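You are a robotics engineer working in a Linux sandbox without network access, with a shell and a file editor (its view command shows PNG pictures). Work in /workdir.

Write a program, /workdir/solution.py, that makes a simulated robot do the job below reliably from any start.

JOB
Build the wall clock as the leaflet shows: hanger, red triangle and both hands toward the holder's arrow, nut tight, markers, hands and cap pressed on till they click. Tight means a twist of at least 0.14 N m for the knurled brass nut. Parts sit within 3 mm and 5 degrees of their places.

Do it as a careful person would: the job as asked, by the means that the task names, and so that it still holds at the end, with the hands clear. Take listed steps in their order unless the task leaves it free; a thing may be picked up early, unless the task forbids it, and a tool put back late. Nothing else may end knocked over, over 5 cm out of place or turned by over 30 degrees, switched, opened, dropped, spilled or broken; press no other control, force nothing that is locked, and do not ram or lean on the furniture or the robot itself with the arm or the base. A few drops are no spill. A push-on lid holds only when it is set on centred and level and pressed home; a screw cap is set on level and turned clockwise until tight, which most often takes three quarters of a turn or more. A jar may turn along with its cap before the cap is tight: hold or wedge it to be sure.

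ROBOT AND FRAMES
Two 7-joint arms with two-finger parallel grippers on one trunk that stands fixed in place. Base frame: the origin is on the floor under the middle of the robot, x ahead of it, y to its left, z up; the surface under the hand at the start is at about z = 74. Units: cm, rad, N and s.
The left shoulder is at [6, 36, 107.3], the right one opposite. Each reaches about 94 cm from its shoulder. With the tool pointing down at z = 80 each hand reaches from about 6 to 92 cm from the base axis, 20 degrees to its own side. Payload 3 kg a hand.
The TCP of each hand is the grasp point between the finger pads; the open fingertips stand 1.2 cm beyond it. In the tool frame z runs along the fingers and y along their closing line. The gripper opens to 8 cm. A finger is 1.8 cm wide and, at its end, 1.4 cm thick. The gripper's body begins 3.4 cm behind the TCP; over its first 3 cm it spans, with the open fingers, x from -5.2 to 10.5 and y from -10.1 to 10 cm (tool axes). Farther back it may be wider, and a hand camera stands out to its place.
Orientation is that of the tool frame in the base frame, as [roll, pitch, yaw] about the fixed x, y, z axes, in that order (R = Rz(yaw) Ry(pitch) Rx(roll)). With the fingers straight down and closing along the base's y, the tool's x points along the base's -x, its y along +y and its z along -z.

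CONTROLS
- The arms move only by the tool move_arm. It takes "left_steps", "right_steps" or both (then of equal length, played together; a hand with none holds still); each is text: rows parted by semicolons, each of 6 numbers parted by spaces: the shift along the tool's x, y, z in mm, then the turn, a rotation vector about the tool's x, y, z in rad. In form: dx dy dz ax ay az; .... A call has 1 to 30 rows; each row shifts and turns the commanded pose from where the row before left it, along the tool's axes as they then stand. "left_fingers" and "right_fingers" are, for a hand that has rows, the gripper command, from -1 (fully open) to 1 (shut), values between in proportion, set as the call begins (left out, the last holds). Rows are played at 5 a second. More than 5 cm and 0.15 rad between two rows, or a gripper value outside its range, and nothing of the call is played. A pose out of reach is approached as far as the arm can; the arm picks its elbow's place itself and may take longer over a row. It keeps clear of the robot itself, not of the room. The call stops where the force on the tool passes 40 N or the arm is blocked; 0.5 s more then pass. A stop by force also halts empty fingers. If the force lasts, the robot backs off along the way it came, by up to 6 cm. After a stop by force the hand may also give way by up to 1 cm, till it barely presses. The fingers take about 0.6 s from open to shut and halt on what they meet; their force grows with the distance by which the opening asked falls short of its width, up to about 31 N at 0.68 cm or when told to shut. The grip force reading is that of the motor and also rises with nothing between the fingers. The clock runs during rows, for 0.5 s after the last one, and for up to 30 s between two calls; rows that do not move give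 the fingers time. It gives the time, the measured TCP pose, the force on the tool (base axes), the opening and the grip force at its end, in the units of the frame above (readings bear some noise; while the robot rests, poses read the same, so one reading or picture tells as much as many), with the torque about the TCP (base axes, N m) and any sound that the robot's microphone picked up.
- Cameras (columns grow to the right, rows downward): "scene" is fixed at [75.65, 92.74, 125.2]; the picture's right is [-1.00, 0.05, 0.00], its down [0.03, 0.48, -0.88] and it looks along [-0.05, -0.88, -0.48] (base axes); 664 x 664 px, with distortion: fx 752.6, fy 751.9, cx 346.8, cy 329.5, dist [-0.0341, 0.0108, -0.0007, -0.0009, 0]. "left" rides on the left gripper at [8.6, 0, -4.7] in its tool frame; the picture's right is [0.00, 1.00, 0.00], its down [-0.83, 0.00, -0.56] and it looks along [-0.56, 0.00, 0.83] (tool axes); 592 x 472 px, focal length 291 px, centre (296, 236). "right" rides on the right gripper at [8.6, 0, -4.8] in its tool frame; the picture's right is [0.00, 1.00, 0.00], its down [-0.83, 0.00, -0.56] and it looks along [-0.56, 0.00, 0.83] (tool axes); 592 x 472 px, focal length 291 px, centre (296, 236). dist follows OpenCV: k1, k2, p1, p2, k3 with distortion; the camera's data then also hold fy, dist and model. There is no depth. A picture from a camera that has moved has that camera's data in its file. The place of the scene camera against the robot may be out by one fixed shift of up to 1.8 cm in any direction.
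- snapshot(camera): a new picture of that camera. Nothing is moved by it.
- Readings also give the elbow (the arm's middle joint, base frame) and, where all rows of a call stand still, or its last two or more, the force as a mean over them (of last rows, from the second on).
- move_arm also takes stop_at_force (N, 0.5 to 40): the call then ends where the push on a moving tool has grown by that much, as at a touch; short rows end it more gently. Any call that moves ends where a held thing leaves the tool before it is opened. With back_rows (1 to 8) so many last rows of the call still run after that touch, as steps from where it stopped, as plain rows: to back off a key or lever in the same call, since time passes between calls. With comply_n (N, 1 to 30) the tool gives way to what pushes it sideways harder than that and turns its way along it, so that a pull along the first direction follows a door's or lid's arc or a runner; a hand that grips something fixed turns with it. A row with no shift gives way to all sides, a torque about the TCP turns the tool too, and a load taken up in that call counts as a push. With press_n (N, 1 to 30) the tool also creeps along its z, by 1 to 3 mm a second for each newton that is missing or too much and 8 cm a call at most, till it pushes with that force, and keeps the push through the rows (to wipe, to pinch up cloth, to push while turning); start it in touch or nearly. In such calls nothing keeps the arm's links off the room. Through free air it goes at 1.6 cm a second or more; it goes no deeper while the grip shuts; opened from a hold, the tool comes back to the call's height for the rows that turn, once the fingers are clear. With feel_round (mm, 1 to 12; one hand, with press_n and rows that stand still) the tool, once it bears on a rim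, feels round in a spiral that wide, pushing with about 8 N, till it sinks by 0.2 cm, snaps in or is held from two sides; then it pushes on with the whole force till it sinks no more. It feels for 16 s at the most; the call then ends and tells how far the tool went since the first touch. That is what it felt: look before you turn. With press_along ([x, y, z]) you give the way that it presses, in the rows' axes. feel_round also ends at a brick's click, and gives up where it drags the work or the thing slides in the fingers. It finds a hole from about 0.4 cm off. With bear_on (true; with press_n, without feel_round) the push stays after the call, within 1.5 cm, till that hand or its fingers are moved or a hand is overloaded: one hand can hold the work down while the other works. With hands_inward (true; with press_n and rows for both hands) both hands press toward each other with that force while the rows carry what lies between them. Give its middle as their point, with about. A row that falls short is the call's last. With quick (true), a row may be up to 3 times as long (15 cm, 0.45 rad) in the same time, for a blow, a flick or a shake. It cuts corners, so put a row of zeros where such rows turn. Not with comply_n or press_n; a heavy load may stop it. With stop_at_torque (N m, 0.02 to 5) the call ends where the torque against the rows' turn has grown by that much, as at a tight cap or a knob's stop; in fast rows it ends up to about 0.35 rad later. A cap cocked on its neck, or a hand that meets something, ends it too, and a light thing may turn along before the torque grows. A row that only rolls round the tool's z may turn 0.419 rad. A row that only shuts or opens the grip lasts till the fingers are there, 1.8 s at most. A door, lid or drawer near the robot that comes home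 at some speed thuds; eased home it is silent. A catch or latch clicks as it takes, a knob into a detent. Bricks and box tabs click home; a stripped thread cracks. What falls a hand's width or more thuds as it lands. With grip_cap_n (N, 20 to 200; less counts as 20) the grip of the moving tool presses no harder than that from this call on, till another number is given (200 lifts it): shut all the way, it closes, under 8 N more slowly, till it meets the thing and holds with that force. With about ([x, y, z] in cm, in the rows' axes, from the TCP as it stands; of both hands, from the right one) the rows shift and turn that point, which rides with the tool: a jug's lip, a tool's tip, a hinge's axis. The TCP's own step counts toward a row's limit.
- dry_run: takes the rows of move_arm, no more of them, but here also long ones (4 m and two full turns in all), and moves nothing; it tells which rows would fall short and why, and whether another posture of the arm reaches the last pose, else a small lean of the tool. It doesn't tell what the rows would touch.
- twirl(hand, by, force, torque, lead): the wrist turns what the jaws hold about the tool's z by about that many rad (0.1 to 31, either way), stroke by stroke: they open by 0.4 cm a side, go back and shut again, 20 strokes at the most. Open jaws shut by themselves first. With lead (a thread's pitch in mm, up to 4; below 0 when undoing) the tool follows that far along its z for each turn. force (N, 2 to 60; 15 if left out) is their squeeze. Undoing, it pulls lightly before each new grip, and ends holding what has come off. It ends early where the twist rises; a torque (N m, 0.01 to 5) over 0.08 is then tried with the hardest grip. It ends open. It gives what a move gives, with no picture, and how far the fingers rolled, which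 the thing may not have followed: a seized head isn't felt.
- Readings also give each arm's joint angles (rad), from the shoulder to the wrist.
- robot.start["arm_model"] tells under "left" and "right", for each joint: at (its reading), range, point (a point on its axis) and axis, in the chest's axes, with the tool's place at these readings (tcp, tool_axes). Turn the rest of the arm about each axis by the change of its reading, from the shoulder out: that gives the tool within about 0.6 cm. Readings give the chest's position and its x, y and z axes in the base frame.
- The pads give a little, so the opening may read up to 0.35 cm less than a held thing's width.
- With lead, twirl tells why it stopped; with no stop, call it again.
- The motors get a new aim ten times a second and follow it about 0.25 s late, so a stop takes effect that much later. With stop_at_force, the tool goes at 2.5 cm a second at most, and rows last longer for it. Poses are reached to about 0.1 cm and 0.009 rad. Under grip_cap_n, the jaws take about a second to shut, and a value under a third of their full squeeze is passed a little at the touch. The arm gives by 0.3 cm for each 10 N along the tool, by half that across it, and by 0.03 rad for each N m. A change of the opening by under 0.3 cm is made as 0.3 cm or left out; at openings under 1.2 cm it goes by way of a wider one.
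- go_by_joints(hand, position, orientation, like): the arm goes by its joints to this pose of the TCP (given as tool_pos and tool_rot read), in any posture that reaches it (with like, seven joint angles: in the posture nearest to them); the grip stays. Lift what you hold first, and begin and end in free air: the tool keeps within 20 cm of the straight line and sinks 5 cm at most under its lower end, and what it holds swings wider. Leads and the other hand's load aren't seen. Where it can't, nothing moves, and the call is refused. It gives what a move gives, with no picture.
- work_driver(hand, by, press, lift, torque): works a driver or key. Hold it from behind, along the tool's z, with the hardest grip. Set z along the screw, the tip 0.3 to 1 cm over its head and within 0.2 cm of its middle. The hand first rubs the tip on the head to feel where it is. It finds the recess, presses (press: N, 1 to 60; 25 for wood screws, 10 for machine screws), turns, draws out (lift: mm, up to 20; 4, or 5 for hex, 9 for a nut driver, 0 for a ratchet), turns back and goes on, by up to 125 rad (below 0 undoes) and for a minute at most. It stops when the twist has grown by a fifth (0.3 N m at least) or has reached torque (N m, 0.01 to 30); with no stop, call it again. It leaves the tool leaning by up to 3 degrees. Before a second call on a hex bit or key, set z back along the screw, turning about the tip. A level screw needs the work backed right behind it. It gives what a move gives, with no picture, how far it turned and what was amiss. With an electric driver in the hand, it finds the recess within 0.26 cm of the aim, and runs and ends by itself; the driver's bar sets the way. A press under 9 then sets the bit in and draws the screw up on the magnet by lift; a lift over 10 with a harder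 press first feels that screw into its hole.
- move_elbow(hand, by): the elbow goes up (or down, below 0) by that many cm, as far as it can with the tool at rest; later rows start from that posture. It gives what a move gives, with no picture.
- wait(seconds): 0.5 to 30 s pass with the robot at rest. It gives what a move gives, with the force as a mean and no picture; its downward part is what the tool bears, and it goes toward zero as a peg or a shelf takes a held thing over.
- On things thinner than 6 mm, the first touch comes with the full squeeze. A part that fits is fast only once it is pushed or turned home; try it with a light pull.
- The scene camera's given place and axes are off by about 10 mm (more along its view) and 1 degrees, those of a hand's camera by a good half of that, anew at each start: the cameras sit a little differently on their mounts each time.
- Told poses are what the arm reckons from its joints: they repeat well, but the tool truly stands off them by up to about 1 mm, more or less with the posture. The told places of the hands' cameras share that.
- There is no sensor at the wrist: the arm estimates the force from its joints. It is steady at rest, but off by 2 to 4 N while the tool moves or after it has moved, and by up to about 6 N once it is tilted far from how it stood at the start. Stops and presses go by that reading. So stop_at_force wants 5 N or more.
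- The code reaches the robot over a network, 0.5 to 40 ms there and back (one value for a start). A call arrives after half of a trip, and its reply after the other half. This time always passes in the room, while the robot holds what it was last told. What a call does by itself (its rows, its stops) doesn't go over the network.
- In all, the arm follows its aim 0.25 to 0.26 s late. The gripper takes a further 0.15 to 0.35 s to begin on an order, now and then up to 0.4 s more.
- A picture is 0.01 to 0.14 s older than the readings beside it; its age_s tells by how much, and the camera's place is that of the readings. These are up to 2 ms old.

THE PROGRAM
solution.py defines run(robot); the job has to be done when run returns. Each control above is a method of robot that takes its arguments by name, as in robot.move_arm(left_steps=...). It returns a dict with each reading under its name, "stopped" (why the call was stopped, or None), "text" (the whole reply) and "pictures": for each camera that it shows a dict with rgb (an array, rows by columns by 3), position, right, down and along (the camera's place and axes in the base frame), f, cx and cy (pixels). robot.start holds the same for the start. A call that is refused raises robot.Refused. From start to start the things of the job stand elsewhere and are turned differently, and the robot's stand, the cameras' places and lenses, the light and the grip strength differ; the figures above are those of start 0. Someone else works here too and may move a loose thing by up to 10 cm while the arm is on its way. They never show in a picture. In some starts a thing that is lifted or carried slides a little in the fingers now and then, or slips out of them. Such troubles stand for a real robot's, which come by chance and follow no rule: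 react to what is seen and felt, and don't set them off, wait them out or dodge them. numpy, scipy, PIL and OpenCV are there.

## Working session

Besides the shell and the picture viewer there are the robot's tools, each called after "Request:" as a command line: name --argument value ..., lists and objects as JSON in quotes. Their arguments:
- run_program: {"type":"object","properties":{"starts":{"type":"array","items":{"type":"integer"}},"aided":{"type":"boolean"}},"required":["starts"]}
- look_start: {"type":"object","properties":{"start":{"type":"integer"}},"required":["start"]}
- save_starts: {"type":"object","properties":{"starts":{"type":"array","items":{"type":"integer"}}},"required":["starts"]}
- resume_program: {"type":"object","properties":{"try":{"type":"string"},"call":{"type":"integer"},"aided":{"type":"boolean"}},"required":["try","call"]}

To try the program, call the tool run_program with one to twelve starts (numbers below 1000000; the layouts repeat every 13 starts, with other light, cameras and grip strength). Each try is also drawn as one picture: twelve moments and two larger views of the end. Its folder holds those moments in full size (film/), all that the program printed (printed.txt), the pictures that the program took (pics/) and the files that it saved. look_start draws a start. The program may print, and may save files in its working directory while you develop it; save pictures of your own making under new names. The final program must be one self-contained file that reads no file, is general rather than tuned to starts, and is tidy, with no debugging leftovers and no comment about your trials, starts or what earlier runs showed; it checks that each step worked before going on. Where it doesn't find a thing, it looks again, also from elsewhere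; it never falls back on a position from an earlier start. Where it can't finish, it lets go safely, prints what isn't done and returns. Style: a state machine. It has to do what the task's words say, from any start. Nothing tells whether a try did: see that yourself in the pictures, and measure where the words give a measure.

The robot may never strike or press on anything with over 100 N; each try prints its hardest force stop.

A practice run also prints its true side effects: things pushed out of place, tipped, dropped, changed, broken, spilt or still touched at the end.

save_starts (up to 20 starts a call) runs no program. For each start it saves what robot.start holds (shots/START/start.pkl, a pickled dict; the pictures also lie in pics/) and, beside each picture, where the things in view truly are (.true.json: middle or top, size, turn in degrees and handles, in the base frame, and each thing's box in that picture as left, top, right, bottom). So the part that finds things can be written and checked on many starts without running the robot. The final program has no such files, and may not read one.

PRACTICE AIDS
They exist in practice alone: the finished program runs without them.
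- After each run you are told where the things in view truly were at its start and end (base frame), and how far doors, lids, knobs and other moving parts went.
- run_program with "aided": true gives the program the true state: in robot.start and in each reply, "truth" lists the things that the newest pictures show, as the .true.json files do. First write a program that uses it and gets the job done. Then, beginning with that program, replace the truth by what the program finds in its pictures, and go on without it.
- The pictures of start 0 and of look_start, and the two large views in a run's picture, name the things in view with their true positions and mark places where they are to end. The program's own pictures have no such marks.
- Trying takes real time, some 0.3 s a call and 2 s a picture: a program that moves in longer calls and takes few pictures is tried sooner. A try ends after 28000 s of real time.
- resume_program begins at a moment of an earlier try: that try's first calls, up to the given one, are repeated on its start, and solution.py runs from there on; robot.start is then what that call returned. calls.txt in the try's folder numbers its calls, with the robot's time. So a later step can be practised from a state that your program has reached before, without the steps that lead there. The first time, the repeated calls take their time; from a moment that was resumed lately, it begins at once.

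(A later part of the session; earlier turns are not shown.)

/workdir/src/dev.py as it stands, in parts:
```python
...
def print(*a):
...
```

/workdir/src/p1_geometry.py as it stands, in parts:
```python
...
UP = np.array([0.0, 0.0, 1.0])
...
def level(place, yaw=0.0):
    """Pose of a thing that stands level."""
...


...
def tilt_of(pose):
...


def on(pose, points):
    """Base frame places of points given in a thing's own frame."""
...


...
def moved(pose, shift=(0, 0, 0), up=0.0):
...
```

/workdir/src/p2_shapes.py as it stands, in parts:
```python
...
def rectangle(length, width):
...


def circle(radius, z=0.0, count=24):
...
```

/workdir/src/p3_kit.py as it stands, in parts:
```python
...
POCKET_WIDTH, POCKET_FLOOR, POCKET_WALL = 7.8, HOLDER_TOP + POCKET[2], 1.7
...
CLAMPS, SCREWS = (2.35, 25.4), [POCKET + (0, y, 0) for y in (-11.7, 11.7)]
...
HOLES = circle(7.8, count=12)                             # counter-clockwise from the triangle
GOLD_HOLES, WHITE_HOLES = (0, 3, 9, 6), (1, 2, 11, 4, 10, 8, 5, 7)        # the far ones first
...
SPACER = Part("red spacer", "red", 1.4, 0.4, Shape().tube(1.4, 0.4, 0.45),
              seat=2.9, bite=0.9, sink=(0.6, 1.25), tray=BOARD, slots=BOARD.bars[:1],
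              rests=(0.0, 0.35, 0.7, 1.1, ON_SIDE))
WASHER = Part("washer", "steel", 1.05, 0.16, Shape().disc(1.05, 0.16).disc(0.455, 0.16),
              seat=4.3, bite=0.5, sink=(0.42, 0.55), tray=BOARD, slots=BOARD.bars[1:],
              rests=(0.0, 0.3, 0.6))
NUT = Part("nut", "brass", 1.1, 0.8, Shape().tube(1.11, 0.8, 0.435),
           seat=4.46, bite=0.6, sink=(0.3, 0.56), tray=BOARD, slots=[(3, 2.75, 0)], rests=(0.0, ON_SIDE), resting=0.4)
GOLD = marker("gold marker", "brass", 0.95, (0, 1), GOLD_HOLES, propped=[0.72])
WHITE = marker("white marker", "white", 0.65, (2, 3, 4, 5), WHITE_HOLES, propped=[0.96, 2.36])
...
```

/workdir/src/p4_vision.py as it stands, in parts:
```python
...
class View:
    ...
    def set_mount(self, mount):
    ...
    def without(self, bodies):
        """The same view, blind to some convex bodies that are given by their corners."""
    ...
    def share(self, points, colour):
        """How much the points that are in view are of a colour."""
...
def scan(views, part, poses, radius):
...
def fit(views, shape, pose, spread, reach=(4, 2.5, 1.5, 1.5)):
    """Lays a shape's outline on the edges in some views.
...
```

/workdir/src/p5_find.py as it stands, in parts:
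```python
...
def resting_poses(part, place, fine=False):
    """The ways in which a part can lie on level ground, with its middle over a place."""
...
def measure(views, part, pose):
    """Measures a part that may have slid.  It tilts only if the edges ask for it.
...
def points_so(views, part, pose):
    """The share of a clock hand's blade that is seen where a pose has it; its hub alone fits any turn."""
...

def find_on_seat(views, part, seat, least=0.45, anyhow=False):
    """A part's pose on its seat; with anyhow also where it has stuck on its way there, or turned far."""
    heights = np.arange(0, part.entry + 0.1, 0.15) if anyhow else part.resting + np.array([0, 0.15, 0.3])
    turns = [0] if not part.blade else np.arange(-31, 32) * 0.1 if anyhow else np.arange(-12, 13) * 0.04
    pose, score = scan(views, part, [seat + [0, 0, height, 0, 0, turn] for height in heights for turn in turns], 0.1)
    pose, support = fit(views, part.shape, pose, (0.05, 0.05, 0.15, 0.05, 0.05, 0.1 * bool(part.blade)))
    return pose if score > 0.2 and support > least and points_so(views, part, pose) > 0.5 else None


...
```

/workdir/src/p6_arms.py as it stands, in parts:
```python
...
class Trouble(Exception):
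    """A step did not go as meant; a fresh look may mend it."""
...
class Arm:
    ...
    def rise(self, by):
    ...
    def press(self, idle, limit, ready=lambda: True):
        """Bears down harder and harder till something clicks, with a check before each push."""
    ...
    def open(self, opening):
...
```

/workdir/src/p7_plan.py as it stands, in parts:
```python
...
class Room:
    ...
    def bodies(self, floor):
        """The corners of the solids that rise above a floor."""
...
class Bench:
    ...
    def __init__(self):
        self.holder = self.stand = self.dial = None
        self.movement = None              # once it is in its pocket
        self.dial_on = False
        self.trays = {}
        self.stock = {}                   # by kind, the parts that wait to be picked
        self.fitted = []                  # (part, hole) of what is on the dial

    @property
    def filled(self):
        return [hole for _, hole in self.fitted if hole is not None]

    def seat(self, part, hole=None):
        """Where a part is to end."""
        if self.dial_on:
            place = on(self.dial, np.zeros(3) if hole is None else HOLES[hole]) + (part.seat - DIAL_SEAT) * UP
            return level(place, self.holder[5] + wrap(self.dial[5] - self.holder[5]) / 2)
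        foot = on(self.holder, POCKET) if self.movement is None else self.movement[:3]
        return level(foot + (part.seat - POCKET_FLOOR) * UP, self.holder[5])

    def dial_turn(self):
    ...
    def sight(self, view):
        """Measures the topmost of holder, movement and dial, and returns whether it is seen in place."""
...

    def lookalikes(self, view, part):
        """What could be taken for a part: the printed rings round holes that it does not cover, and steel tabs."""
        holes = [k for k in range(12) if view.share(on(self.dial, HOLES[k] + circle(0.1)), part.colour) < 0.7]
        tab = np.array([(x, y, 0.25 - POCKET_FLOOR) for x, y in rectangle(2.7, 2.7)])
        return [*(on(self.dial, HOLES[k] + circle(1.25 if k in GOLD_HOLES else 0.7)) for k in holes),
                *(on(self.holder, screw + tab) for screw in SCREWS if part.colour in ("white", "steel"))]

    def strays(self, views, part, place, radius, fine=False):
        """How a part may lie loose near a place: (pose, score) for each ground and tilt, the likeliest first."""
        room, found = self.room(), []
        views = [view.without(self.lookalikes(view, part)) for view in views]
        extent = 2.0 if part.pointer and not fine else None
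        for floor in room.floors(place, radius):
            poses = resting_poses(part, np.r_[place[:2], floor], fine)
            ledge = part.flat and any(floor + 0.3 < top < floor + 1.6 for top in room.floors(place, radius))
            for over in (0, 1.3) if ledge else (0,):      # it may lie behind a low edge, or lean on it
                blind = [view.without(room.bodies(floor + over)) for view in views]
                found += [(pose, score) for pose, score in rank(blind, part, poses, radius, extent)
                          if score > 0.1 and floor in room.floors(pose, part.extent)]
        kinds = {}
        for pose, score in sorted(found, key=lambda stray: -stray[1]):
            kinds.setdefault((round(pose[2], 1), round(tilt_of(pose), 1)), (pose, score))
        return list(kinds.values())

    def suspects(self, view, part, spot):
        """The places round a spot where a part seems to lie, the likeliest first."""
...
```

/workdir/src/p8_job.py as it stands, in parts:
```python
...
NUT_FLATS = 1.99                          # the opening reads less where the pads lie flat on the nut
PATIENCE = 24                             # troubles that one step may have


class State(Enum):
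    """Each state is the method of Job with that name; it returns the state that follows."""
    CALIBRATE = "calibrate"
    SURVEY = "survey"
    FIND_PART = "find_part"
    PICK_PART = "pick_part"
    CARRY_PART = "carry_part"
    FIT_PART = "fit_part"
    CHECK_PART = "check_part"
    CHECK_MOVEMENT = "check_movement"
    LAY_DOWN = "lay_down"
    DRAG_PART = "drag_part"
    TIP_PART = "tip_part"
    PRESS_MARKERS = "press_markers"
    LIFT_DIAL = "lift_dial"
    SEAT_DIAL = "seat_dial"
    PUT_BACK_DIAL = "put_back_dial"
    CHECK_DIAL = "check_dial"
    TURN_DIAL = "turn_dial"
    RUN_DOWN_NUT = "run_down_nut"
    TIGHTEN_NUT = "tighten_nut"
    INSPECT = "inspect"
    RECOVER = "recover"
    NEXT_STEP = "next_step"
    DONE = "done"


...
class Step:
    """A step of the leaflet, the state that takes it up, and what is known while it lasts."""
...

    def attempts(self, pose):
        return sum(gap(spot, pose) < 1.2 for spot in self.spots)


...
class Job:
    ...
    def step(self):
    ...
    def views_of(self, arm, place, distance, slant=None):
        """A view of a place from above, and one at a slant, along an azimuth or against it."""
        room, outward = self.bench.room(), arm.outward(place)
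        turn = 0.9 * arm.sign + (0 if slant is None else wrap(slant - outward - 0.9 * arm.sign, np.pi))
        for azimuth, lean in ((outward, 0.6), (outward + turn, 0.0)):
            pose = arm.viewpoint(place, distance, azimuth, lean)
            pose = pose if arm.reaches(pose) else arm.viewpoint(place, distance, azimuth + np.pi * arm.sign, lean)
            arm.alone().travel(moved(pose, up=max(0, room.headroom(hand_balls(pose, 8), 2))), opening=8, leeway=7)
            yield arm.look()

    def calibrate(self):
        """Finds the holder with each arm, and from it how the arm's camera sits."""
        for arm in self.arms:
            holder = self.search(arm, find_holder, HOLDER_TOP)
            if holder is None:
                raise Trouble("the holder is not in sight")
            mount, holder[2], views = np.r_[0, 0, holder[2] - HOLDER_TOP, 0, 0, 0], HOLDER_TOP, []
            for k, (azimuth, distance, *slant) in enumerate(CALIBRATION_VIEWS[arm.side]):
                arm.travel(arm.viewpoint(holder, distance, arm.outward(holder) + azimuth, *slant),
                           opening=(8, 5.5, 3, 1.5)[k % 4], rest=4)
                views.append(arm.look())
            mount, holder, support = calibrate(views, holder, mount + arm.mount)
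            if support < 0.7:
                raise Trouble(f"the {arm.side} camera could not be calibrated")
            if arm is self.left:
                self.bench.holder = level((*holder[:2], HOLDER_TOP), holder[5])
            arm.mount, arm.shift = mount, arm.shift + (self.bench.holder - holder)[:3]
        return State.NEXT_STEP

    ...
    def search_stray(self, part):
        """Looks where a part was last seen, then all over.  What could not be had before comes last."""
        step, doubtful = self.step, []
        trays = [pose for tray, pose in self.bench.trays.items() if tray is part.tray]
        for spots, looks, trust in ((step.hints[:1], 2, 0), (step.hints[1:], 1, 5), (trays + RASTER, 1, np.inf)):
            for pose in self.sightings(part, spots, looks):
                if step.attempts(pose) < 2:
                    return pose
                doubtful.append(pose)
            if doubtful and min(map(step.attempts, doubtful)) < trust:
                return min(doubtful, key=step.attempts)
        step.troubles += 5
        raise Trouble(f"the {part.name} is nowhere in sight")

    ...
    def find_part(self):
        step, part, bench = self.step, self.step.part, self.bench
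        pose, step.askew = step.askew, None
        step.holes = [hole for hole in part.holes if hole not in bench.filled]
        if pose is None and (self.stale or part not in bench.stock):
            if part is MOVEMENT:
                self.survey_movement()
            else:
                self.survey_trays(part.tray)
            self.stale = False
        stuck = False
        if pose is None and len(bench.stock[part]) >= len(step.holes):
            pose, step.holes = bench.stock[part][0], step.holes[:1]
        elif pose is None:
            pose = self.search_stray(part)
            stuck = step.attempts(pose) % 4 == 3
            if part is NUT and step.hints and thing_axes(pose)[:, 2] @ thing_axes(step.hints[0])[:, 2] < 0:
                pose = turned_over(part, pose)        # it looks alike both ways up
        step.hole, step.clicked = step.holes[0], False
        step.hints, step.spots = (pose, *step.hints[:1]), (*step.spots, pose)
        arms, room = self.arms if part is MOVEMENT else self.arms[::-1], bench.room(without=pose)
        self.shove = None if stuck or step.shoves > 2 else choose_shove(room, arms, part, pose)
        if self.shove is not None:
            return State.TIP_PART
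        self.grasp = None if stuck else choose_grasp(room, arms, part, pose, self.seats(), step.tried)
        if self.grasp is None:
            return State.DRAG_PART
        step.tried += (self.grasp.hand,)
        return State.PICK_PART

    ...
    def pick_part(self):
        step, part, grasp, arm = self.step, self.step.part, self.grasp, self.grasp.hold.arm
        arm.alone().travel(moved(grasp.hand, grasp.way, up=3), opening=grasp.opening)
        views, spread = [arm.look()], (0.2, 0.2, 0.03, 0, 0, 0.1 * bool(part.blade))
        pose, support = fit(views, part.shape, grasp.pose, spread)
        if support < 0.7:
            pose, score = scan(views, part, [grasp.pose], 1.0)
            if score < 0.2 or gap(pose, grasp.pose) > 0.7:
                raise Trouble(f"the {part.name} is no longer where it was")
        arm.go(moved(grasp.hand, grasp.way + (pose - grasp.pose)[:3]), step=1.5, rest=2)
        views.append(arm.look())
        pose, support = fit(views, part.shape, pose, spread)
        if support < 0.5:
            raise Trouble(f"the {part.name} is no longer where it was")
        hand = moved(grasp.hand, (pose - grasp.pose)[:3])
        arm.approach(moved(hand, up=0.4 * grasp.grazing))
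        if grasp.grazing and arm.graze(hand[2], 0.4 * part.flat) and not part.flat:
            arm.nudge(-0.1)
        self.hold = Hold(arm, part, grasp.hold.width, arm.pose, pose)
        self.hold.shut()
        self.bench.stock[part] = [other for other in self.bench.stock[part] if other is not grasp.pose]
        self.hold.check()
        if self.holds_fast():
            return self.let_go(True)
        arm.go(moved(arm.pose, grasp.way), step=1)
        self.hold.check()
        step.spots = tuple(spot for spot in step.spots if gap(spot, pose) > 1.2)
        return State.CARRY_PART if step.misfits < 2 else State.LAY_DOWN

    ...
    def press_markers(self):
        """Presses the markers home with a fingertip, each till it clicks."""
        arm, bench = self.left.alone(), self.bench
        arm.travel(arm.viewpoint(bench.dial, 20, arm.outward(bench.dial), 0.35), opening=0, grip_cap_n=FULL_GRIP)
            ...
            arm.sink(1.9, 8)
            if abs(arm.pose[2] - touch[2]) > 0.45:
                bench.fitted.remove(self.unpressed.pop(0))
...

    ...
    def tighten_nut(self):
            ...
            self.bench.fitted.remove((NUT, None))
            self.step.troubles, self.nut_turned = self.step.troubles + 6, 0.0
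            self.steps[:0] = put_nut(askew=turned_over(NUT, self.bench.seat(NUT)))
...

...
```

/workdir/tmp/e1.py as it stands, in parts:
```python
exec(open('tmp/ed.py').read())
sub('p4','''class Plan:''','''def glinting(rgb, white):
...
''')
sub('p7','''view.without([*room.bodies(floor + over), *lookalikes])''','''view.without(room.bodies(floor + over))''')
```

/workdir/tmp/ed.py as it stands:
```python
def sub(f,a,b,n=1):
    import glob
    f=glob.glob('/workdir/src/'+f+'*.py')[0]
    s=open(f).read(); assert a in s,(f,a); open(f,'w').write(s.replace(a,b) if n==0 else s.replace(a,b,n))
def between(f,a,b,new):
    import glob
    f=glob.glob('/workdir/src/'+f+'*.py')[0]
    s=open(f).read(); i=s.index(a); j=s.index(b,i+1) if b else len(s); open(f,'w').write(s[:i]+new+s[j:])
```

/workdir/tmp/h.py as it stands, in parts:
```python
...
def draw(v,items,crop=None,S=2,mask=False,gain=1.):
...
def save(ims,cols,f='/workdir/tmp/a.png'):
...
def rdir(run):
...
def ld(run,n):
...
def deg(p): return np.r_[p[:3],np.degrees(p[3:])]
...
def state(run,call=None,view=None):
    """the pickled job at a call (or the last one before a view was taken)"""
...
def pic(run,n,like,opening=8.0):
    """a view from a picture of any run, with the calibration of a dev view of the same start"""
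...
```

```bash
cd /workdir && cat > tmp/ring2.py <<'E'
exec(open('tmp/h.py').read())
ims=[]
for run,n,k in (('77.72',801,9),('77.72',888,7),('77.72',891,1),('77.73',166,8),('77.74',132,8),('77.69',107,9),('77.70',181,11),('77.69',263,10)):
    v=ld(run,n); b=state(run,view=n).bench; p=level(on(b.dial,HOLES[k]))
    im=draw(v,[],crop=(p,25),S=6).copy(); cv2.circle(im,(150,150),2,(255,0,0),-1); ims.append(im)
save(ims,4)
E
python tmp/ring2.py
```

```text
(no output)
```

View /workdir/tmp/a.png

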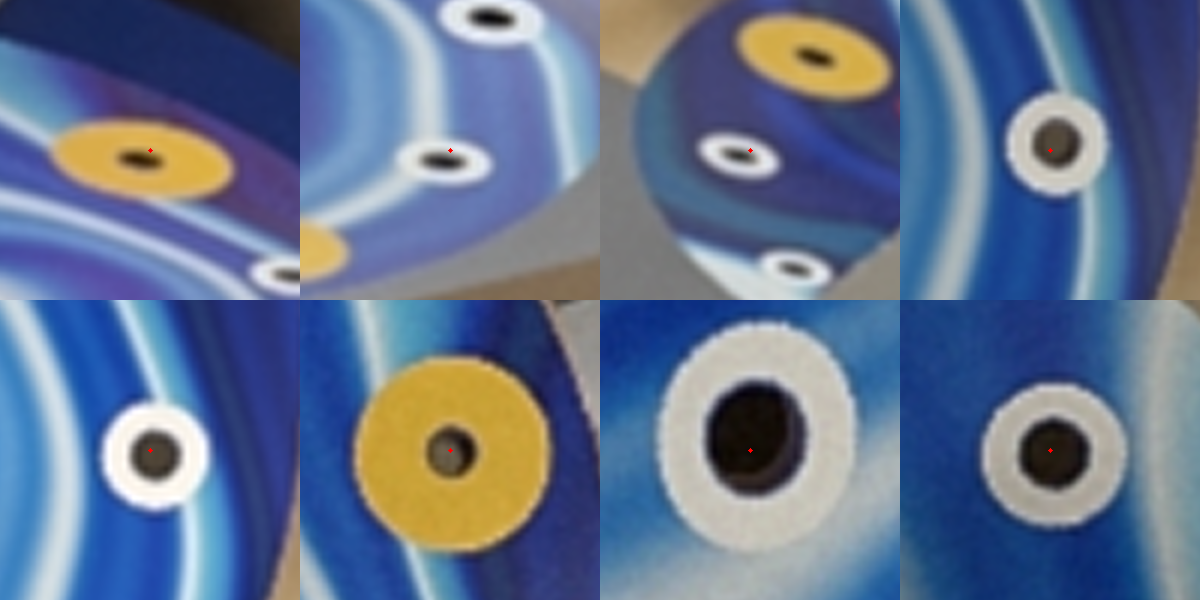

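```bash
cd /workdir && cat > tmp/e2.py <<'E'
exec(open('tmp/ed.py').read())
between('p7','    def lookalikes(','    def strays(','''    def lookalikes(self, views, part):
        """What could be taken for a part: the printed rings round holes that it does not cover, and steel tabs."""
        covered = [part.pin and all(view.share(on(self.dial, hole + circle(0.2)), part.colour) > 0.8 for view in views)
                   for hole in HOLES]
        rings = [HOLES[k] + circle(1.25 if k in GOLD_HOLES else 0.7) for k in range(12) if not covered[k]]
        tab = np.array([(x, y, 0.25 - POCKET_FLOOR) for x, y in rectangle(2.7, 2.7)])
        tabs = [screw + tab for screw in SCREWS if part.colour in ("white", "steel")]
        return [on(self.dial, ring) for ring in rings] + [on(self.holder, tab) for tab in tabs]

''')
sub('p7','''        room, found = self.room(), []
        views = [view.without(self.lookalikes(view, part)) for view in views]
''','''        room, lookalikes, found = self.room(), self.lookalikes(views, part), []
''')
sub('p7','''view.without(room.bodies(floor + over))''','''view.without([*room.bodies(floor + over), *lookalikes])''')
E
python tmp/e2.py; cat > tmp/ex.py <<'E'
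def examine(bench,views,part,place,verbose=True):
    room, best, merit = bench.room(), None, 0.0
    for pose, score in bench.strays(views, part, place, 1.5, fine=True)[:4]:
        if score > 0.25:
            s0=score
            pose, support = measure(views, part, pose)
            score, hover = scan(views, part, [pose], 0)[1], room.hover(part, pose)
            worth = support + score + 0.5 * points_so(views, part, pose) - np.clip(2 * abs(hover) - 0.5, 0, 0.6)
            if verbose: print('     ',deg(pose),'tilt %.2f s0 %.2f sup %.2f score %.2f hover %.2f'%(tilt_of(pose),s0,support,score,hover))
            if support > 0.6 and score > 0.3 and worth > merit:
                best, merit = moved(pose, up=-hover * (abs(hover) < 0.35)), worth + 0.08
    return best
E
cat > tmp/t4.py <<'E'
exec(open('tmp/h.py').read()); exec(open('tmp/ex.py').read())
import re
def last(run):
    f=sorted(glob.glob(rdir(run)+'/state*.pkl'))[-1]; return state(run,call=int(f[-8:-4])).bench
b=last('92.4004'); like=ld('92.4004',22)
b.dial=level((73.02,14.98,4.3)); b.stand=level((63.3,42.1,7)); b.dial_on=True; b.stock[NUT]=[];b.stock[WASHER]=[];b.stock[SPACER]=[]
v=pic('91.4004',250,like); S=b.suspects(v,NUT,np.array([82,-13,0.])); print([deg(s) for s in S])
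for ns in ((252,254),(258,260)):
    print(ns,examine(b,[pic('91.4004',n,like) for n in ns],NUT,S[0]))
b=last('92.4006'); like=ld('92.4006',11)
b.dial=level((73.02,14.98,4.3)); b.stand=level((66.9,44.7,7)); b.dial_on=True; b.movement=level((73.02,14.98,POCKET_FLOOR))
b.fitted=[(GOLD if k in GOLD_HOLES else WHITE,k) for k in range(12) if k!=7]; b.stock={}
vs=[pic('91.4006',n,like) for n in (944,946)]; print(b.sight(vs[0]),deg(b.dial))
seat=b.seat(WHITE,7)
print([v.share(on(b.dial,HOLES[7]+circle(.2)),'white') for v in vs])
for v in vs: print([deg(s) for s in b.suspects(v,WHITE,seat[:3]*[1,1,0])])
print(examine(b,vs,WHITE,seat))
for k in range(12):
    part=GOLD if k in GOLD_HOLES else WHITE
    pose,score=scan(vs,part,[b.seat(part,k)+[0,0,h,0,0,0] for h in (0,.15,.3)],0.1)
    pose,support=fit(vs,part.shape,pose,(0.05,0.05,0.15,0.05,0.05,0)); print(k,deg(pose),'%.2f %.2f'%(score,support))
save([draw(v,[],crop=(seat,50),S=4) for v in vs],2)
E
python tmp/t4.py
```

```text
[array([ 80.834, -12.008,   0.8  ,   0.   ,   0.   ,   0.   ])]
      [ 80.91  -12.261   1.073 -23.622  -7.812   0.   ] tilt 0.43 s0 0.43 sup 0.87 score 0.72 hover -0.19
      [ 81.116 -12.126   2.017  77.942  45.    -60.   ] tilt 1.57 s0 0.27 sup 0.52 score 0.23 hover 0.11
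(252, 254) [ 80.91  -12.261   1.266  -0.412  -0.136   0.   ]
      [ 80.917 -12.252   1.101 -23.921  -7.528   0.   ] tilt 0.44 s0 0.39 sup 0.86 score 0.75 hover -0.17
      [ 81.915 -12.511   1.795 -23.294 -86.933 165.   ] tilt 1.57 s0 0.27 sup 0.40 score 0.21 hover -0.12
(258, 260) [ 80.917 -12.252   1.269  -0.418  -0.131   0.   ]
False [73.02 14.98  4.3   0.    0.    0.  ]
[0.9863001704216003, 0.0]
[array([ 65.645,  11.802,   4.95 ,  23.294,  86.933, -15.   ]), array([ 76.214,   9.175,   5.3  ,  -0.   , 179.943,   0.   ]), array([68.754,  8.956,  4.3  ,  0.   ,  0.   ,  0.   ]), array([  65.483,   19.556,    5.327, -117.102,  -67.609,  120.   ]), array([ 76.067,  22.051,   5.3  ,  -0.   , 179.943,   0.   ]), array([ 68.211,  22.883,   4.832,  53.13 ,  14.236, -75.   ]), array([  78.817,   11.908,    5.327,   34.997, -130.611, -165.   ]), array([ 54.593,   9.353,   0.65 , -23.294, -86.933, 165.   ])]
[array([  68.64 ,   21.582,    5.327,   34.997, -130.611, -165.   ]), array([  76.474,   21.818,    4.95 ,   45.   ,  -77.942, -150.   ]), array([ 65.403,  11.047,   4.95 ,  23.294,  86.933, -15.   ]), array([  68.697,    8.518,    5.327,   67.609, -117.102, -150.   ]), array([ 65.483,  18.617,   4.832, -38.894, -38.894, 135.   ]), array([59.8, 16.7,  0. ,  0. ,  0. ,  0. ]), array([78.202, 11.16 ,  4.832,  0.   , 55.004,  0.   ]), array([  60.783,    8.093,    0.65 ,   45.   ,  -77.942, -150.   ]), array([ 73.216,  11.041,   4.832,  53.13 ,  14.236, -75.   ]), array([ 62.694,   3.607,   1.027, -34.997, 130.611,  15.   ])]
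None
0 [80.713 15.14   4.164  0.364 -0.304  0.077] 0.06 0.26
1 [79.653 18.787  4.212 -1.337  3.89   0.077] 0.02 0.27
2 [76.764 21.554  5.203  0.636 -2.594  0.077] 0.08 0.26
3 [72.762 22.696  4.624  3.506 -1.947  0.077] 0.25 0.43
4 [68.894 21.554  5.063 -0.319  0.048  0.077] 0.13 0.61
5 [66.143 18.999  4.924 -0.238  1.387  0.077] 0.20 0.43
6 [65.134 15.118  5.031  2.371  1.839  0.077] 0.21 0.47
7 [66.174 11.223  4.973 -4.741 -0.108  0.077] 0.13 0.46
8 [68.787  8.452  4.773 -0.786 -1.867  0.077] 0.11 0.47
9 [73.095  7.058  4.254 -0.321  1.393  0.077] 0.06 0.34
10 [77.173  8.214  4.341  2.164  3.408  0.077] 0.06 0.33
11 [79.678 11.203  4.366  1.666 -2.378  0.077] 0.11 0.30
```

View /workdir/tmp/a.png

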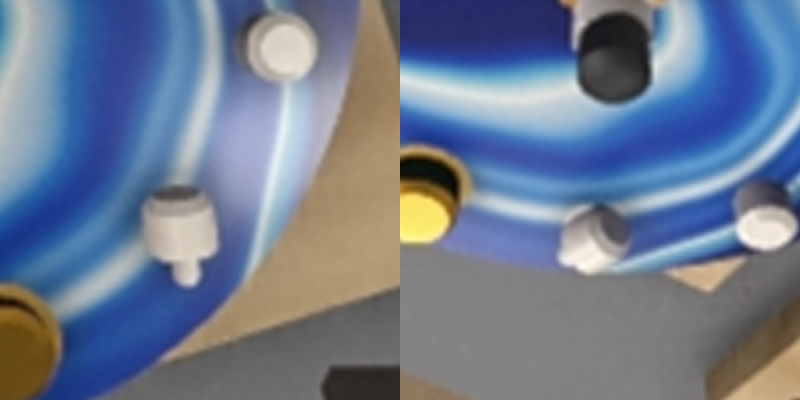

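```bash
cd /workdir && cat > tmp/t5.py <<'E'
exec(open('tmp/h.py').read()); exec(open('tmp/ex.py').read())
def last(run):
    f=sorted(glob.glob(rdir(run)+'/state*.pkl'))[-1]; return state(run,call=int(f[-8:-4]))
J=last('92.4006'); b=J.bench; like=ld('92.4006',11); like.set_mount(J.left.mount); print(J.left.shift)
def P(n):
    v=pic('91.4006',n,like); v.told_eye=v.told_eye+J.left.shift+74*UP; v.set_mount(J.left.mount); return v
b.dial=level((73.02,14.98,4.3)); b.stand=level((66.9,44.7,7)); b.dial_on=True; b.movement=level((73.02,14.98,POCKET_FLOOR))
b.fitted=[(GOLD if k in GOLD_HOLES else WHITE,k) for k in range(12) if k!=7]; b.stock={}
vs=[P(n) for n in (944,946)]; print(b.sight(vs[0]),deg(b.dial))
seat=b.seat(WHITE,7)
print([v.share(on(b.dial,HOLES[7]+circle(.2)),'white') for v in vs])
for v in vs: print([deg(s)[:3] for s in b.suspects(v,WHITE,seat[:3]*[1,1,0])][:4])
print(examine(b,vs,WHITE,seat))
for k in range(12):
    part=GOLD if k in GOLD_HOLES else WHITE
    pose,score=scan(vs,part,[b.seat(part,k)+[0,0,h,0,0,0] for h in (0,.15,.3)],0.1)
    pose,support=fit(vs,part.shape,pose,(0.05,0.05,0.15,0.05,0.05,0)); print(k,deg(pose),'%.2f %.2f'%(score,support))
E
python tmp/t5.py
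```

```text
[  0.      0.    -73.945]
True [73.032 15.176  4.347  0.016  0.098  0.784]
[1.0, 1.0]
[array([66.038, 11.275,  4.95 ]), array([73.833, 14.765,  4.95 ]), array([77.399, 23.244,  4.95 ]), array([64.509, 17.42 ,  4.95 ])]
[array([66.908, 11.315,  5.327]), array([66.525, 19.786,  5.327]), array([72.373, 13.723,  5.327]), array([78.803,  8.971,  5.327])]
      [66.111 11.202  4.907 11.747 89.23  -7.5  ] tilt 1.57 s0 0.45 sup 0.80 score 0.44 hover -0.04
      [  66.618   11.423    5.256  130.611  -34.997 -105.   ] tilt 2.36 s0 0.39 sup 0.55 score 0.37 hover -0.07
      [ 66.898  11.105   4.929 -11.747 -89.23  172.5  ] tilt 1.57 s0 0.37 sup 0.71 score 0.40 hover -0.02
      [ 66.506  10.846   4.812 -54.533   7.179  82.5  ] tilt 0.96 s0 0.35 sup 0.59 score 0.34 hover -0.02
[66.111 11.202  4.95   0.205  1.557 -0.131]
0 [80.875 15.267  4.341 -0.332 -0.372  0.469] 0.56 0.71
1 [79.741 19.179  4.34   0.557  1.63   0.469] 0.42 0.75
2 [76.857 21.979  4.346 -0.641  0.869  0.469] 0.44 0.75
3 [72.933 22.991  4.349 -0.11   0.327  0.469] 0.61 0.79
4 [69.06  21.9    4.387  0.392 -0.159  0.469] 0.50 0.81
5 [66.192 18.987  4.354 -0.639  0.613  0.469] 0.52 0.83
6 [65.235 15.072  4.401 -1.17   1.243  0.469] 0.55 0.68
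7 [66.432 11.156  4.431 -3.789  0.119  0.469] 0.31 0.55
8 [69.199  8.356  4.355  0.399  0.926  0.469] 0.48 0.69
9 [73.272  7.532  4.569 -0.795  0.757  0.469] 0.54 0.62
10 [77.037  8.461  4.333  0.21   0.163  0.469] 0.55 0.80
11 [79.879 11.359  4.339  0.408 -0.535  0.469] 0.49 0.71
```

```bash
cd /workdir && cat > tmp/e3.py <<'E'
exec(open('tmp/ed.py').read())
sub('p5','''def find_on_seat(''','''def toppled(views, part, pose, support):
    """Whether a marker that seems to stand, with some support, is better seen as lying there."""
    if not part.pin or tilt_of(pose) > 0.2:
        return False
    lying, _ = scan(views, part, [way for way in resting_poses(part, pose) if np.sin(tilt_of(way)) > 0.2], 0.8)
    return fit(views, part.shape, lying, (0.2, 0.2, 0.1, 0.1, 0.1, 0))[1] > support + 0.15


def find_on_seat(''')
sub('p5','''    return pose if score > 0.2 and support > least and points_so(views, part, pose) > 0.5 else None''',
'''    seen = score > 0.2 and support > least and points_so(views, part, pose) > 0.5
    return pose if seen and not toppled(views, part, pose, support) else None''')
sub('p8','''        if support < 0.5:
            raise Trouble(f"the {part.name} is no longer where it was")
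''','''        if support < 0.5:
            raise Trouble(f"the {part.name} is no longer where it was")
        if toppled(views, part, pose, support):
            raise Trouble(f"the {part.name} does not stand upright")
''')
sub('p8','''PATIENCE = 24                             # troubles that one step may have
''','''PATIENCE, ROUND = 24, 6                   # troubles that one step may have, and that a vain search counts for
''')
sub('p8','''    def attempts(self, pose):''','''    @property
    def rounds(self):
        return self.troubles // ROUND

    def attempts(self, pose):''')
sub('p8','''        step.troubles += 5
''','''        step.troubles += ROUND - 1
''')
sub('p8','''self.step.troubles + 6, 0.0''','''self.step.troubles + ROUND, 0.0''')
sub('p8','''        """A view of a place from above, and one at a slant, along an azimuth or against it."""
        room, outward = self.bench.room(), arm.outward(place)
''','''        """A view of a place from above, and one at a slant, along an azimuth or against it.  Each round has its own."""
        aside, steep = ((0, 0.6), (0.4, 0.35), (-0.4, 0.45))[self.step.rounds % 3]
        room, outward = self.bench.room(), arm.outward(place) + aside * arm.sign
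''')
sub('p8','''((outward, 0.6), (outward + turn, 0.0))''','''((outward, steep), (outward + turn, 0.0))''')
sub('p8','''        stuck = False
        if pose is None and len(bench.stock[part]) >= len(step.holes):
            pose, step.holes = bench.stock[part][0], step.holes[:1]
''','''        stock, stuck = bench.stock[part], False
        if pose is None and stock and not part.flat and step.attempts(stock[0]) > step.rounds:
            step.hints = (stock.pop(0), *step.hints[:1])      # it may only lie near its place, which a close look tells
        if pose is None and len(stock) >= len(step.holes):
            pose, step.holes = stock[0], step.holes[:1]
''')
between('p8','''            if abs(arm.pose[2] - touch[2]) > 0.45:''','''        return State.NEXT_STEP''','''            down = abs(arm.pose[2] - touch[2]) < 0.45
            clicked = down and arm.press(idle, 28)
            arm.rise(1.5)
            if down and not clicked:
                if self.step.troubles % 3 < 2:
                    raise Trouble("a marker did not click")
                down = find_on_seat(list(self.views_of(arm, seat, 17)), part, seat, 0.6) is not None
            self.step.troubles += not clicked     # one that is upright and silent under three pushes was home before
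            self.unpressed.pop(0)
            if not down:
                bench.fitted.remove((part, hole))
                self.steps.insert(0, Step(part.name, State.FIND_PART, part, hints=(seat,)))
                raise Trouble("it is not down in its hole")
''')
E
python tmp/e3.py; sed -n '/def press_markers/,/the dial$/p' src/p8*; sed -n '/    def travel/,/    def go(/p' src/p6*; grep -n "def reaches" -A12 src/p6*; grep -n "def viewpoint" -A10 src/p6*
```

```text
    def press_markers(self):
        """Presses the markers home with a fingertip, each till it clicks."""
        arm, bench = self.left.alone(), self.bench
        arm.travel(arm.viewpoint(bench.dial, 20, arm.outward(bench.dial), 0.35), opening=0, grip_cap_n=FULL_GRIP)
        if not bench.sight(arm.look()):
            raise Trouble("the dial is not on its seat")
        while self.unpressed:
            part, hole = self.unpressed[0]
            seat = bench.seat(part, hole)
            touch = hand_pose(seat[:3] + (part.height + tip_depth(0)) * UP, arm.outward(seat))
            arm.travel(moved(touch, up=1.2), above=9.3)
            idle, self.link.sounds = arm.load, ""
            arm.sink(1.9, 8)
            down = abs(arm.pose[2] - touch[2]) < 0.45
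            clicked = down and arm.press(idle, 28)
            arm.rise(1.5)
            if down and not clicked:
                if self.step.troubles % 3 < 2:
                    raise Trouble("a marker did not click")
                down = find_on_seat(list(self.views_of(arm, seat, 17)), part, seat, 0.6) is not None
            self.step.troubles += not clicked     # one that is upright and silent under three pushes was home before
            self.unpressed.pop(0)
            if not down:
                bench.fitted.remove((part, hole))
                self.steps.insert(0, Step(part.name, State.FIND_PART, part, hints=(seat,)))
                raise Trouble("it is not down in its hole")
        return State.NEXT_STEP

    # ------------------------------------------------------------------------------ the dial
    def travel(self, goal, above=10.5, rest=2, **options):
        """Moves up till the whole hand is above a height, across, and down."""
        self.unbend(goal)
        way = self.route(self.pose, goal, 4.0)
        for pose in way:
            balls = hand_balls(pose, 0)
            pose[2] += max(0, above - (balls[:, 2] - balls[:, 3]).min())
        self.go(*way, goal, rest=rest, **options)

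    def rise(self, by):
        self.go(moved(self.pose, up=by), step=1.5)

    def approach(self, goal, step=0.4):
        """Moves gently to where nothing should be in the way."""
        self.go(goal, step=step, stop_at_force=12)

    def sink(self, depth, force=6):
        """Moves straight down; returns whether something was in the way."""
        return bool(self.link.follow({self: [moved(self.pose, up=-depth)]}, step=0.12, stop_at_force=force))

    def graze(self, height, more):
        """Sinks to a height, or up to so much more, till it touches.  An early stop may be the reading's noise."""
        touched = self.sink(self.pose[2] - height + more, 5)
        return self.sink(self.pose[2] - height + more, 7) if self.pose[2] > height + 0.15 else touched

    def nudge(self, down, turn=0.0):
        """Shifts the commanded pose down and turns it about the vertical, whatever the hand bears on."""
        now = self.pose
        return self.link.play({self: rows_between(now, now + (0, 0, -down, turn, 0, 0), 1) + [STILL] * 2})

    def press(self, idle, limit, ready=lambda: True):
        """Bears down harder and harder till something clicks, with a check before each push."""
        for down in [0.4] + [0.16] * 10:
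            if self.link.clicked() or self.load - idle > limit or not ready() or self.nudge(down):
                break
        return self.link.clicked()

    def ease(self, idle):
        """Backs off till the hand hardly presses."""
        for _ in range(4):
            if self.load - idle > 4:
                self.nudge(-0.035 * (self.load - idle))

    def tug(self, by):
        """Pulls little by little till the hand has come up by so much."""
        goal = self.pose[2] + by
        for _ in range(20):
            if self.pose[2] < goal:
                self.nudge(-0.15)

    def feel(self, width, force):
        """Feels round, in a spiral of that width, for the hole under what is held."""
        self.link.play({self: [STILL] * 3}, press_n=force, feel_round=10 * width, press_along=self.down)

    def twist(self, angle, step, **options):
        """Rolls the hand round its fingers; clockwise from above where they point down."""
        count = int(abs(angle) / step + 0.999)
        if abs(angle) > 0.02:
            self.link.play({self: [np.r_[np.zeros(5), angle / count]] * count + [STILL] * 2}, **options)

    def grip(self, force=FULL_GRIP, opening=0.0):
        self.link.play({self: [STILL] * 8}, grip_cap_n=force, **self.fingers(opening))

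    def open(self, opening):
        self.link.play({self: [STILL] * 4}, **self.fingers(opening))

    def withdraw(self):
        """Lets go and backs out along the fingers."""
        if self.squeezes and self.opening > 0.3:
            self.open(self.opening + 1.2)
        now = self.pose
        if now[2] < 12:
            back = moved(now, -3.5 * hand_axes(*now[3:])[:, 2])
            self.go(back, moved(back, up=4), step=1.5)

    def unbend(self, goal):
        """Goes by its joints to above a goal.  Rows would leave it twisted, or twist it near its shoulder."""
        joints = self.reading("joint angles")
        twisted = joints[1] < 0.1 or abs(joints[2]) > 1.0 or abs(joints[4]) > 2.2
        if self.cramped or twisted and not self.squeezes:
            if self.pose[2] < 17:
                with suppress(Trouble):
                    self.rise(19 - self.pose[2])
            if self.pose[2] < 12:
                raise Trouble(f"the {self.side} arm can't rise")
            goal = self.drawn_in(moved(goal, up=max(0, 19 - goal[2])))
            outward = self.outward(goal)
            with suppress(self.link.robot.Refused):
                self.link.reply = self.link.robot.go_by_joints(
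                    hand=self.side, position=(goal[:3] - self.shift).tolist(),
                    orientation=Rotation.from_matrix(hand_axes(*goal[3:])).as_euler("xyz").tolist(),
                    like=[-self.sign * outward, 0.3, 0, 1.8, 0, 1.1, self.sign * (goal[3] - outward) - np.pi])
                self.cramped = False

    def park(self):
        now, place = self.pose, np.array([59.0, 66.0 * self.sign, 24.0])
        if gap(now, place) > 2:
            pose = hand_pose(place, now[3])
            self.travel(pose if self.reaches(pose) else hand_pose(place, self.outward(place)), above=18)

    def alone(self):
        """Has the other arm make room."""
        self.other.park()
        return self

    # seeing

    def viewpoint(self, target, distance, azimuth, lean=0.6, roll=0.0, aside=0.0):
        """The pose that shows a target from a distance; with a lean of 0.6 it looks straight down."""
        sight = rotation(0, aside, 0) @ CAMERA_AXES[:, 2]
        return self.drawn_in(hand_pose(target, azimuth, lean, CAMERA + distance * sight, roll))

    def look(self):
        picture = self.link.robot.snapshot(camera=self.side)["pictures"][self.side]
        if self.white is None:
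            self.white = table_colour(picture["rgb"])
        return View(picture, self.shift, self.pose, self.opening, self.white, self.mount)


class Hold:
    """A part in a hand: its place and axes in the tool frame."""

    def __init__(self, arm, part, width, hand, pose):
        self.arm, self.part, self.width = arm, part, width
        self.update(hand, pose)
        self.place[1] = 0.0

    def update(self, hand, pose):
        axes = hand_axes(*hand[3:])
        self.place, self.axes = (pose[:3] - hand[:3]) @ axes, axes.T @ thing_axes(pose)

    def pose_at(self, hand):
        axes = hand_axes(*hand[3:])
        return thing_pose(hand[:3] + axes @ self.place, axes @ self.axes)

    @property
    def pose(self):
        return self.pose_at(self.arm.pose)

    @property
    def firm(self):
        return self.arm.squeezes and -0.5 < self.arm.opening - self.width < 0.2

    @property
    def lean(self):
        """The hand's lean at which the part is upright."""
        return np.arctan2(self.axes[0, 2], -self.axes[2, 2])

    @property
    def spin(self):
        """How far the upright part's x is turned from the hand's azimuth."""
        return bearing(hand_axes(0, self.lean) @ self.axes[:, 0])

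    def hand_for(self, seat, azimuth):
        """The hand's pose that sets the part on a seat; a part with a blade decides the azimuth."""
        azimuth = seat[5] - self.spin if self.part.blade else azimuth
        return self.arm.wound(hand_pose(seat, azimuth, self.lean, self.place))

    def shut(self):
        """Shuts the fingers.  Rubber has to stay round: it is held lightly, and taken anew if it is squashed."""
        if self.part is not SPACER:
            return self.arm.grip()
        for squeeze in (0.4, 0.4, 0.45, 0.5):
            self.arm.grip(opening=self.width - squeeze)
            if self.firm:
                return
            self.release()

    def check(self):
        if not self.firm:
            raise Trouble(f"the {self.part.name} is not in the fingers")

    def look(self, view):
        """Measures the part in the fingers, where it may have slid."""
        self.check()
        pose, support = measure([view], self.part, self.pose)
        if support < 0.35 or points_so([view], self.part, pose) < 0.5:
            raise Trouble(f"the {self.part.name} can't be made out in the fingers")
        self.update(view.hand, pose)

    def sag(self, by):
        """Notes that the part hangs lower than was thought; in the picture it stays where it is."""
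        ray = self.place - CAMERA
        self.place = self.place + ray * by / (self.arm.down @ ray)

    def release(self):
        self.arm.open(self.width + 0.9)


class Cradle:
    """The open fingers of both hands as ramps under the dial's rim, their cameras facing its middle."""

    OPENINGS = {"left": 8.0, "right": 1.3}
    LEAN = 0.55
    NOTCH, RAMP = (0.72, 0, -0.8), (0.88, 0, -0.1)        # behind the pads, and on them

    def __init__(self, arms, middle, line, lean=LEAN, touch=NOTCH):
        self.arms = arms
        self.touch = touch                # where the rim lies on the fingers
        self.middle = middle[:3]          # of the face of a dial that lies as meant
        self.line = line                  # from the right hand to the left one
        self.lean = lean                  # of the right hand, which reaches farther when it leans more
        self.seesaw = 0.0                 # how much higher the left hand stands

    def pose(self, arm, slack=0.0, up=0.0):
        away = np.sqrt(DIAL_RADIUS ** 2 - (self.OPENINGS[arm.side] / 2) ** 2) - 0.1 + slack
        rim = self.middle + (up - DIAL_THICK) * UP + arm.sign * (away * heading(self.line) + self.seesaw * UP)
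        azimuth, lean = (self.line + np.pi, self.LEAN) if arm.side == "left" else (self.line, self.lean)
        return hand_pose(rim, azimuth, lean, self.touch)

    def poses(self, slack=0.0, up=0.0):
        return [self.pose(arm, slack, up) for arm in self.arms]

    def move(self, *stations, step=0.3, **options):
        """Leads both hands through pairs of poses."""
        paths = dict(zip(self.arms, zip(*stations)))
        stopped = self.arms[0].link.follow(paths, step=step, swing=0.06 * max(step, 1), rest=2, **options)
        if stopped:
            raise Trouble(f"the hands were stopped: {stopped}")

    def settle(self, *offsets):
        """Goes gently through some (slack, up) offsets."""
        self.move(*(self.poses(*offset) for offset in offsets), stop_at_force=14)

    def sweep(self, middle, line, lean, step=1.2, **options):
        """Carries the dial to another place, turning the hands' line."""
        start, end, stations = np.r_[self.middle, self.line, self.lean], np.r_[middle, line, lean], []
        for state in np.linspace(start, end, int(np.linalg.norm((end - start) * [1, 1, 1, 10, 15])) + 2)[1:]:
            self.middle, self.line, self.lean = state[:3], state[3], state[4]
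            stations.append(self.poses())
        self.move(*stations, step=step, **options)

    def set_down(self, height):
        self.middle, self.seesaw, self.touch = np.r_[self.middle[:2], height], 0.0, self.RAMP
        self.settle((0, 0.1), (1.2, 0.1))

    def leave(self):
        self.move(self.poses(1.2, 9), step=2)

    def look(self, expected):
        """The dial's pose, as the mean of what both cameras show."""
        return np.mean([sight_dial(arm, expected) for arm in self.arms], 0)


def sight_dial(arm, expected):
    view, shape = arm.look(), dial_shape(bare=True)
    pose = snap(view, shape, expected, 1.2)
    near = fit([view], shape, level(pose, pose[5]), (0.3, 0.3, 0.3, 0.02, 0.02, 0.03), ROUGH[1:])
    far = fit([view], shape, pose, (0.5, 0.5, 0.5, 0.08, 0.08, 0.08), (14, 9) + ROUGH)
    pose, support = near if near[1] >= far[1] else far
    if support < 0.45 or tilt_of(pose) > 0.15:
        raise Trouble("the dial does not lie level where it should")
    return pose


135:    def reaches(self, pose):
136-        forearm = (0.9 * heading(self.outward(pose)) - 0.42 * UP) @ hand_axes(*pose[3:])
137-        turn = pose[3] - self.outward(pose)
138-        wrist = turn + wrap(bearing(forearm) - turn) - self.sign * 2.36
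139-        return abs(wrist) <= 2.8 and self.stretch(pose) <= FULL_STRETCH
140-
141-    def drawn_in(self, pose):
142-        """A pose, moved toward the shoulder by as much as it is out of reach."""
143-        return moved(pose, -1.1 * max(0, self.stretch(pose) - FULL_STRETCH) * heading(self.outward(pose)))
144-
145-    def route(self, start, goal, step, swing=0.12):
146-        """Poses from a start to a goal, all within reach."""
147-        count = int(max(np.linalg.norm((goal - start)[:3]) / step, np.linalg.norm((goal - start)[3:]) / swing)) + 1
283:    def viewpoint(self, target, distance, azimuth, lean=0.6, roll=0.0, aside=0.0):
284-        """The pose that shows a target from a distance; with a lean of 0.6 it looks straight down."""
285-        sight = rotation(0, aside, 0) @ CAMERA_AXES[:, 2]
286-        return self.drawn_in(hand_pose(target, azimuth, lean, CAMERA + distance * sight, roll))
287-
288-    def look(self):
289-        picture = self.link.robot.snapshot(camera=self.side)["pictures"][self.side]
290-        if self.white is None:
291-            self.white = table_colour(picture["rgb"])
292-        return View(picture, self.shift, self.pose, self.opening, self.white, self.mount)
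293-
```

```bash
cd /workdir && cat > tmp/e4.py <<'E'
exec(open('tmp/ed.py').read())
between('p8','''            down = abs(arm.pose[2] - touch[2]) < 0.45''','''    # ------------------------------------------------------------------------------ the dial''','''            if abs(arm.pose[2] - touch[2]) > 0.45:
                return State.REFIT_MARKER
            clicked = arm.press(idle, 28)
            arm.rise(1.5)
            if not clicked:
                return State.CHECK_MARKER
            self.unpressed.pop(0)
        return State.NEXT_STEP

    def check_marker(self):
        """Looks at a marker that did not click.  One that stands in its hole through three pushes was home before."""
        part, hole = self.unpressed[0]
        seat = self.bench.seat(part, hole)
        if find_on_seat(list(self.views_of(self.left, seat, 17)), part, seat, 0.6) is None:
            return State.REFIT_MARKER
        if self.step.troubles % 3 == 2:
            self.unpressed.pop(0)
        raise Trouble("a marker did not click")

    def refit_marker(self):
        """Puts a step for the marker that is not in its hole before the pressing."""
        part, hole = self.unpressed.pop(0)
        self.bench.fitted.remove((part, hole))
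        self.step.troubles += 1
        self.steps.insert(0, Step(part.name, State.FIND_PART, part, hints=(self.bench.seat(part, hole),)))
        raise Trouble("it is not down in its hole")

''')
sub('p8','''    LIFT_DIAL = ''','''    CHECK_MARKER = "check_marker"
    REFIT_MARKER = "refit_marker"
    LIFT_DIAL = ''')
E
python tmp/e4.py; sed -n 1,135p src/p6*; sed -n '700,760p' runs/091_start4006/calls.txt | grep -v move_arm; sed -n '230,256p' runs/091_start4004/calls.txt
```

```text
# ----------------------------------------------------------------------------------- the arms

FULL_GRIP, WRENCH_GRIP, SOFT_GRIP = 200, 32, 20
FULL_STRETCH = 70.7
STILL = np.zeros(6)
FINGERTIPS = slice(20)                    # among the balls that cover a hand


class Trouble(Exception):
    """A step did not go as meant; a fresh look may mend it."""


def tip_depth(lean):
    """How far the lowest point of the fingertips lies under the TCP."""
    return 0.5 * abs(np.sin(lean)) + 0.8 * np.cos(lean) + 0.4


def hand_balls(hand, opening):
    """Balls (x, y, z, radius) that cover a hand with a margin, beginning with its fingertips."""
    finger = [(x, y, 0.8, 0.44) for x in (-0.5, 0.5) for y in (0.4, 1.0)]
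    finger += [(x, y, 1.06, 0.15) for x in (-0.76, 0.76) for y in (0.1, 0.7, 1.3)]
    finger += [(x, 0.7, z, 0.7) for x in (-0.25, 0.25) for z in (0, -1)] + [(0, 1.5, -2.3, 1.25)]
    balls = [(x, side * (y + opening / 2), z, radius) for x, y, z, radius in finger for side in (1, -1)]
    balls += [(x, y, -4.45, 1.4) for x in (-1.6, 1.6) for y in np.arange(-9, 9.1, 1.5)]
    balls += [(-5.0, y, -4.7, 0.8) for y in np.arange(-4.2, 4.3, 1.05)]
    balls += [(x, y, z, 0.9) for x, z in ((9.5, -5.2), (7.8, -6.2), (10.9, -7.2)) for y in (-1.5, 0, 1.5)]
    balls = np.array(balls)
    balls[:, :3] = balls[:, :3] @ hand_axes(*hand[3:]).T + hand[:3]
    return balls


def rows_between(start, end, count):
    """Rows for move_arm that lead a hand evenly from one pose to another."""
    rows, axes = [], hand_axes(*start[3:])
    for pose in np.linspace(start, end, count + 1)[1:]:
        after = hand_axes(*pose[3:])
        rows.append(np.r_[10 * (end - start)[:3] @ axes / count, Rotation.from_matrix(axes.T @ after).as_rotvec()])
        axes = after
    return rows


def as_text(rows):
    return "; ".join(" ".join(f"{x:.5f}" for x in row) for row in rows)


class Link:
    """The robot, its latest readings, and the sounds heard since they were last cleared."""

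    def __init__(self, robot):
        self.robot, self.reply, self.sounds = robot, robot.start, ""

    def play(self, rows, **options):
        """Plays rows for some arms together; returns why they were stopped, if they were."""
        for k in range(0, max(map(len, rows.values())), 30):
            steps = {f"{arm.side}_steps": as_text(own[k:k + 30]) for arm, own in rows.items()}
            self.reply = self.robot.move_arm(**steps, **options)
            self.sounds += f" {self.reply.get('heard') or ''}"
            if self.reply["stopped"]:
                return self.reply["stopped"]
        return None

    def follow(self, paths, step=4.5, swing=0.13, rest=1, **options):
        """Leads some arms together from where they are through lists of poses."""
        rows = {arm: [] for arm in paths}
        now = {arm: arm.pose for arm in paths}
        for poses in zip(*paths.values()):
            ways = np.array([pose - now[arm] for arm, pose in zip(paths, poses)])
            count = int(max(np.linalg.norm(ways[:, :3], axis=1).max() / step,
                            np.linalg.norm(ways[:, 3:], axis=1).max() / swing)) + 1
            for arm, pose in zip(paths, poses):
                rows[arm] += rows_between(now[arm], pose, count)
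                now[arm] = pose
        return self.play({arm: own + [STILL] * rest for arm, own in rows.items()}, **options)

    def clicked(self):
        return "snap" in self.sounds or "click" in self.sounds


class Arm:
    """One arm with its camera."""

    def __init__(self, link, side):
        self.link, self.side = link, side
        self.sign = 1 if side == "left" else -1
        self.shift = -74.0 * UP           # from its readings to the frame that both arms share
        self.shoulder = np.array([6.0, 36.0 * self.sign, 107.3]) + self.shift
        self.other = None
        self.white, self.mount = None, np.zeros(6)
        self.cramped = False

    def reading(self, name):
        return np.array(self.link.reply[f"{self.side}_{name}"], float)

    @property
    def pose(self):
        place = self.reading("tool_pos") + self.shift
        azimuth, lean, roll = attitude(Rotation.from_euler("xyz", self.reading("tool_rot")).as_matrix())
        wound = self.outward(place) + self.sign * (np.pi + self.reading("joint angles")[6])
        return np.r_[place, wound + wrap(azimuth - wound), lean, roll]

    @property
    def opening(self):
        return float(self.reading("opening"))

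    @property
    def squeezes(self):
        return self.reading("grasp_force") > 1.2

    @property
    def load(self):
        """The upward force on the tool."""
        return self.reading("wrist_force")[2]

    @property
    def down(self):
        """Which way is down, in the tool's axes."""
        return (-UP @ hand_axes(*self.pose[3:])).tolist()

    # reach

    def outward(self, place):
        return bearing(place[:3] - self.shoulder)

    def wound(self, pose):
        """The same pose, with its azimuth counted within the wrist's range."""
        middle = self.outward(pose) + self.sign * 2.36
        return np.r_[pose[:3], middle + wrap(pose[3] - middle), pose[4:]]

    def stretch(self, pose):
        """How far the wrist joint lies from the shoulder."""
        along = hand_axes(*pose[3:])[:, 2]
        back = self.shoulder - (pose[:3] - 20.7 * along)
        return np.hypot(np.sqrt(back @ back - (back @ along) ** 2) - 8.8, back @ along)

    def reaches(self, pose):
701 1130.8 s snapshot
230 405.0 s move_arm
231 405.1 s snapshot
232 408.2 s move_arm
233 408.3 s snapshot
234 411.6 s move_arm
235 411.7 s snapshot
236 414.9 s move_arm
237 414.9 s snapshot
238 418.3 s move_arm
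239 418.3 s snapshot
240 421.6 s move_arm
241 421.6 s snapshot
242 424.7 s move_arm
243 424.8 s snapshot
244 428.1 s move_arm
245 428.1 s snapshot
246 433.2 s move_arm
247 439.8 s move_arm
248 443.3 s move_arm
249 443.3 s snapshot
250 447.0 s move_arm
251 447.0 s snapshot
252 453.1 s move_arm
253 457.1 s move_arm
254 457.1 s snapshot
255 460.6 s move_arm
256 460.6 s snapshot
```

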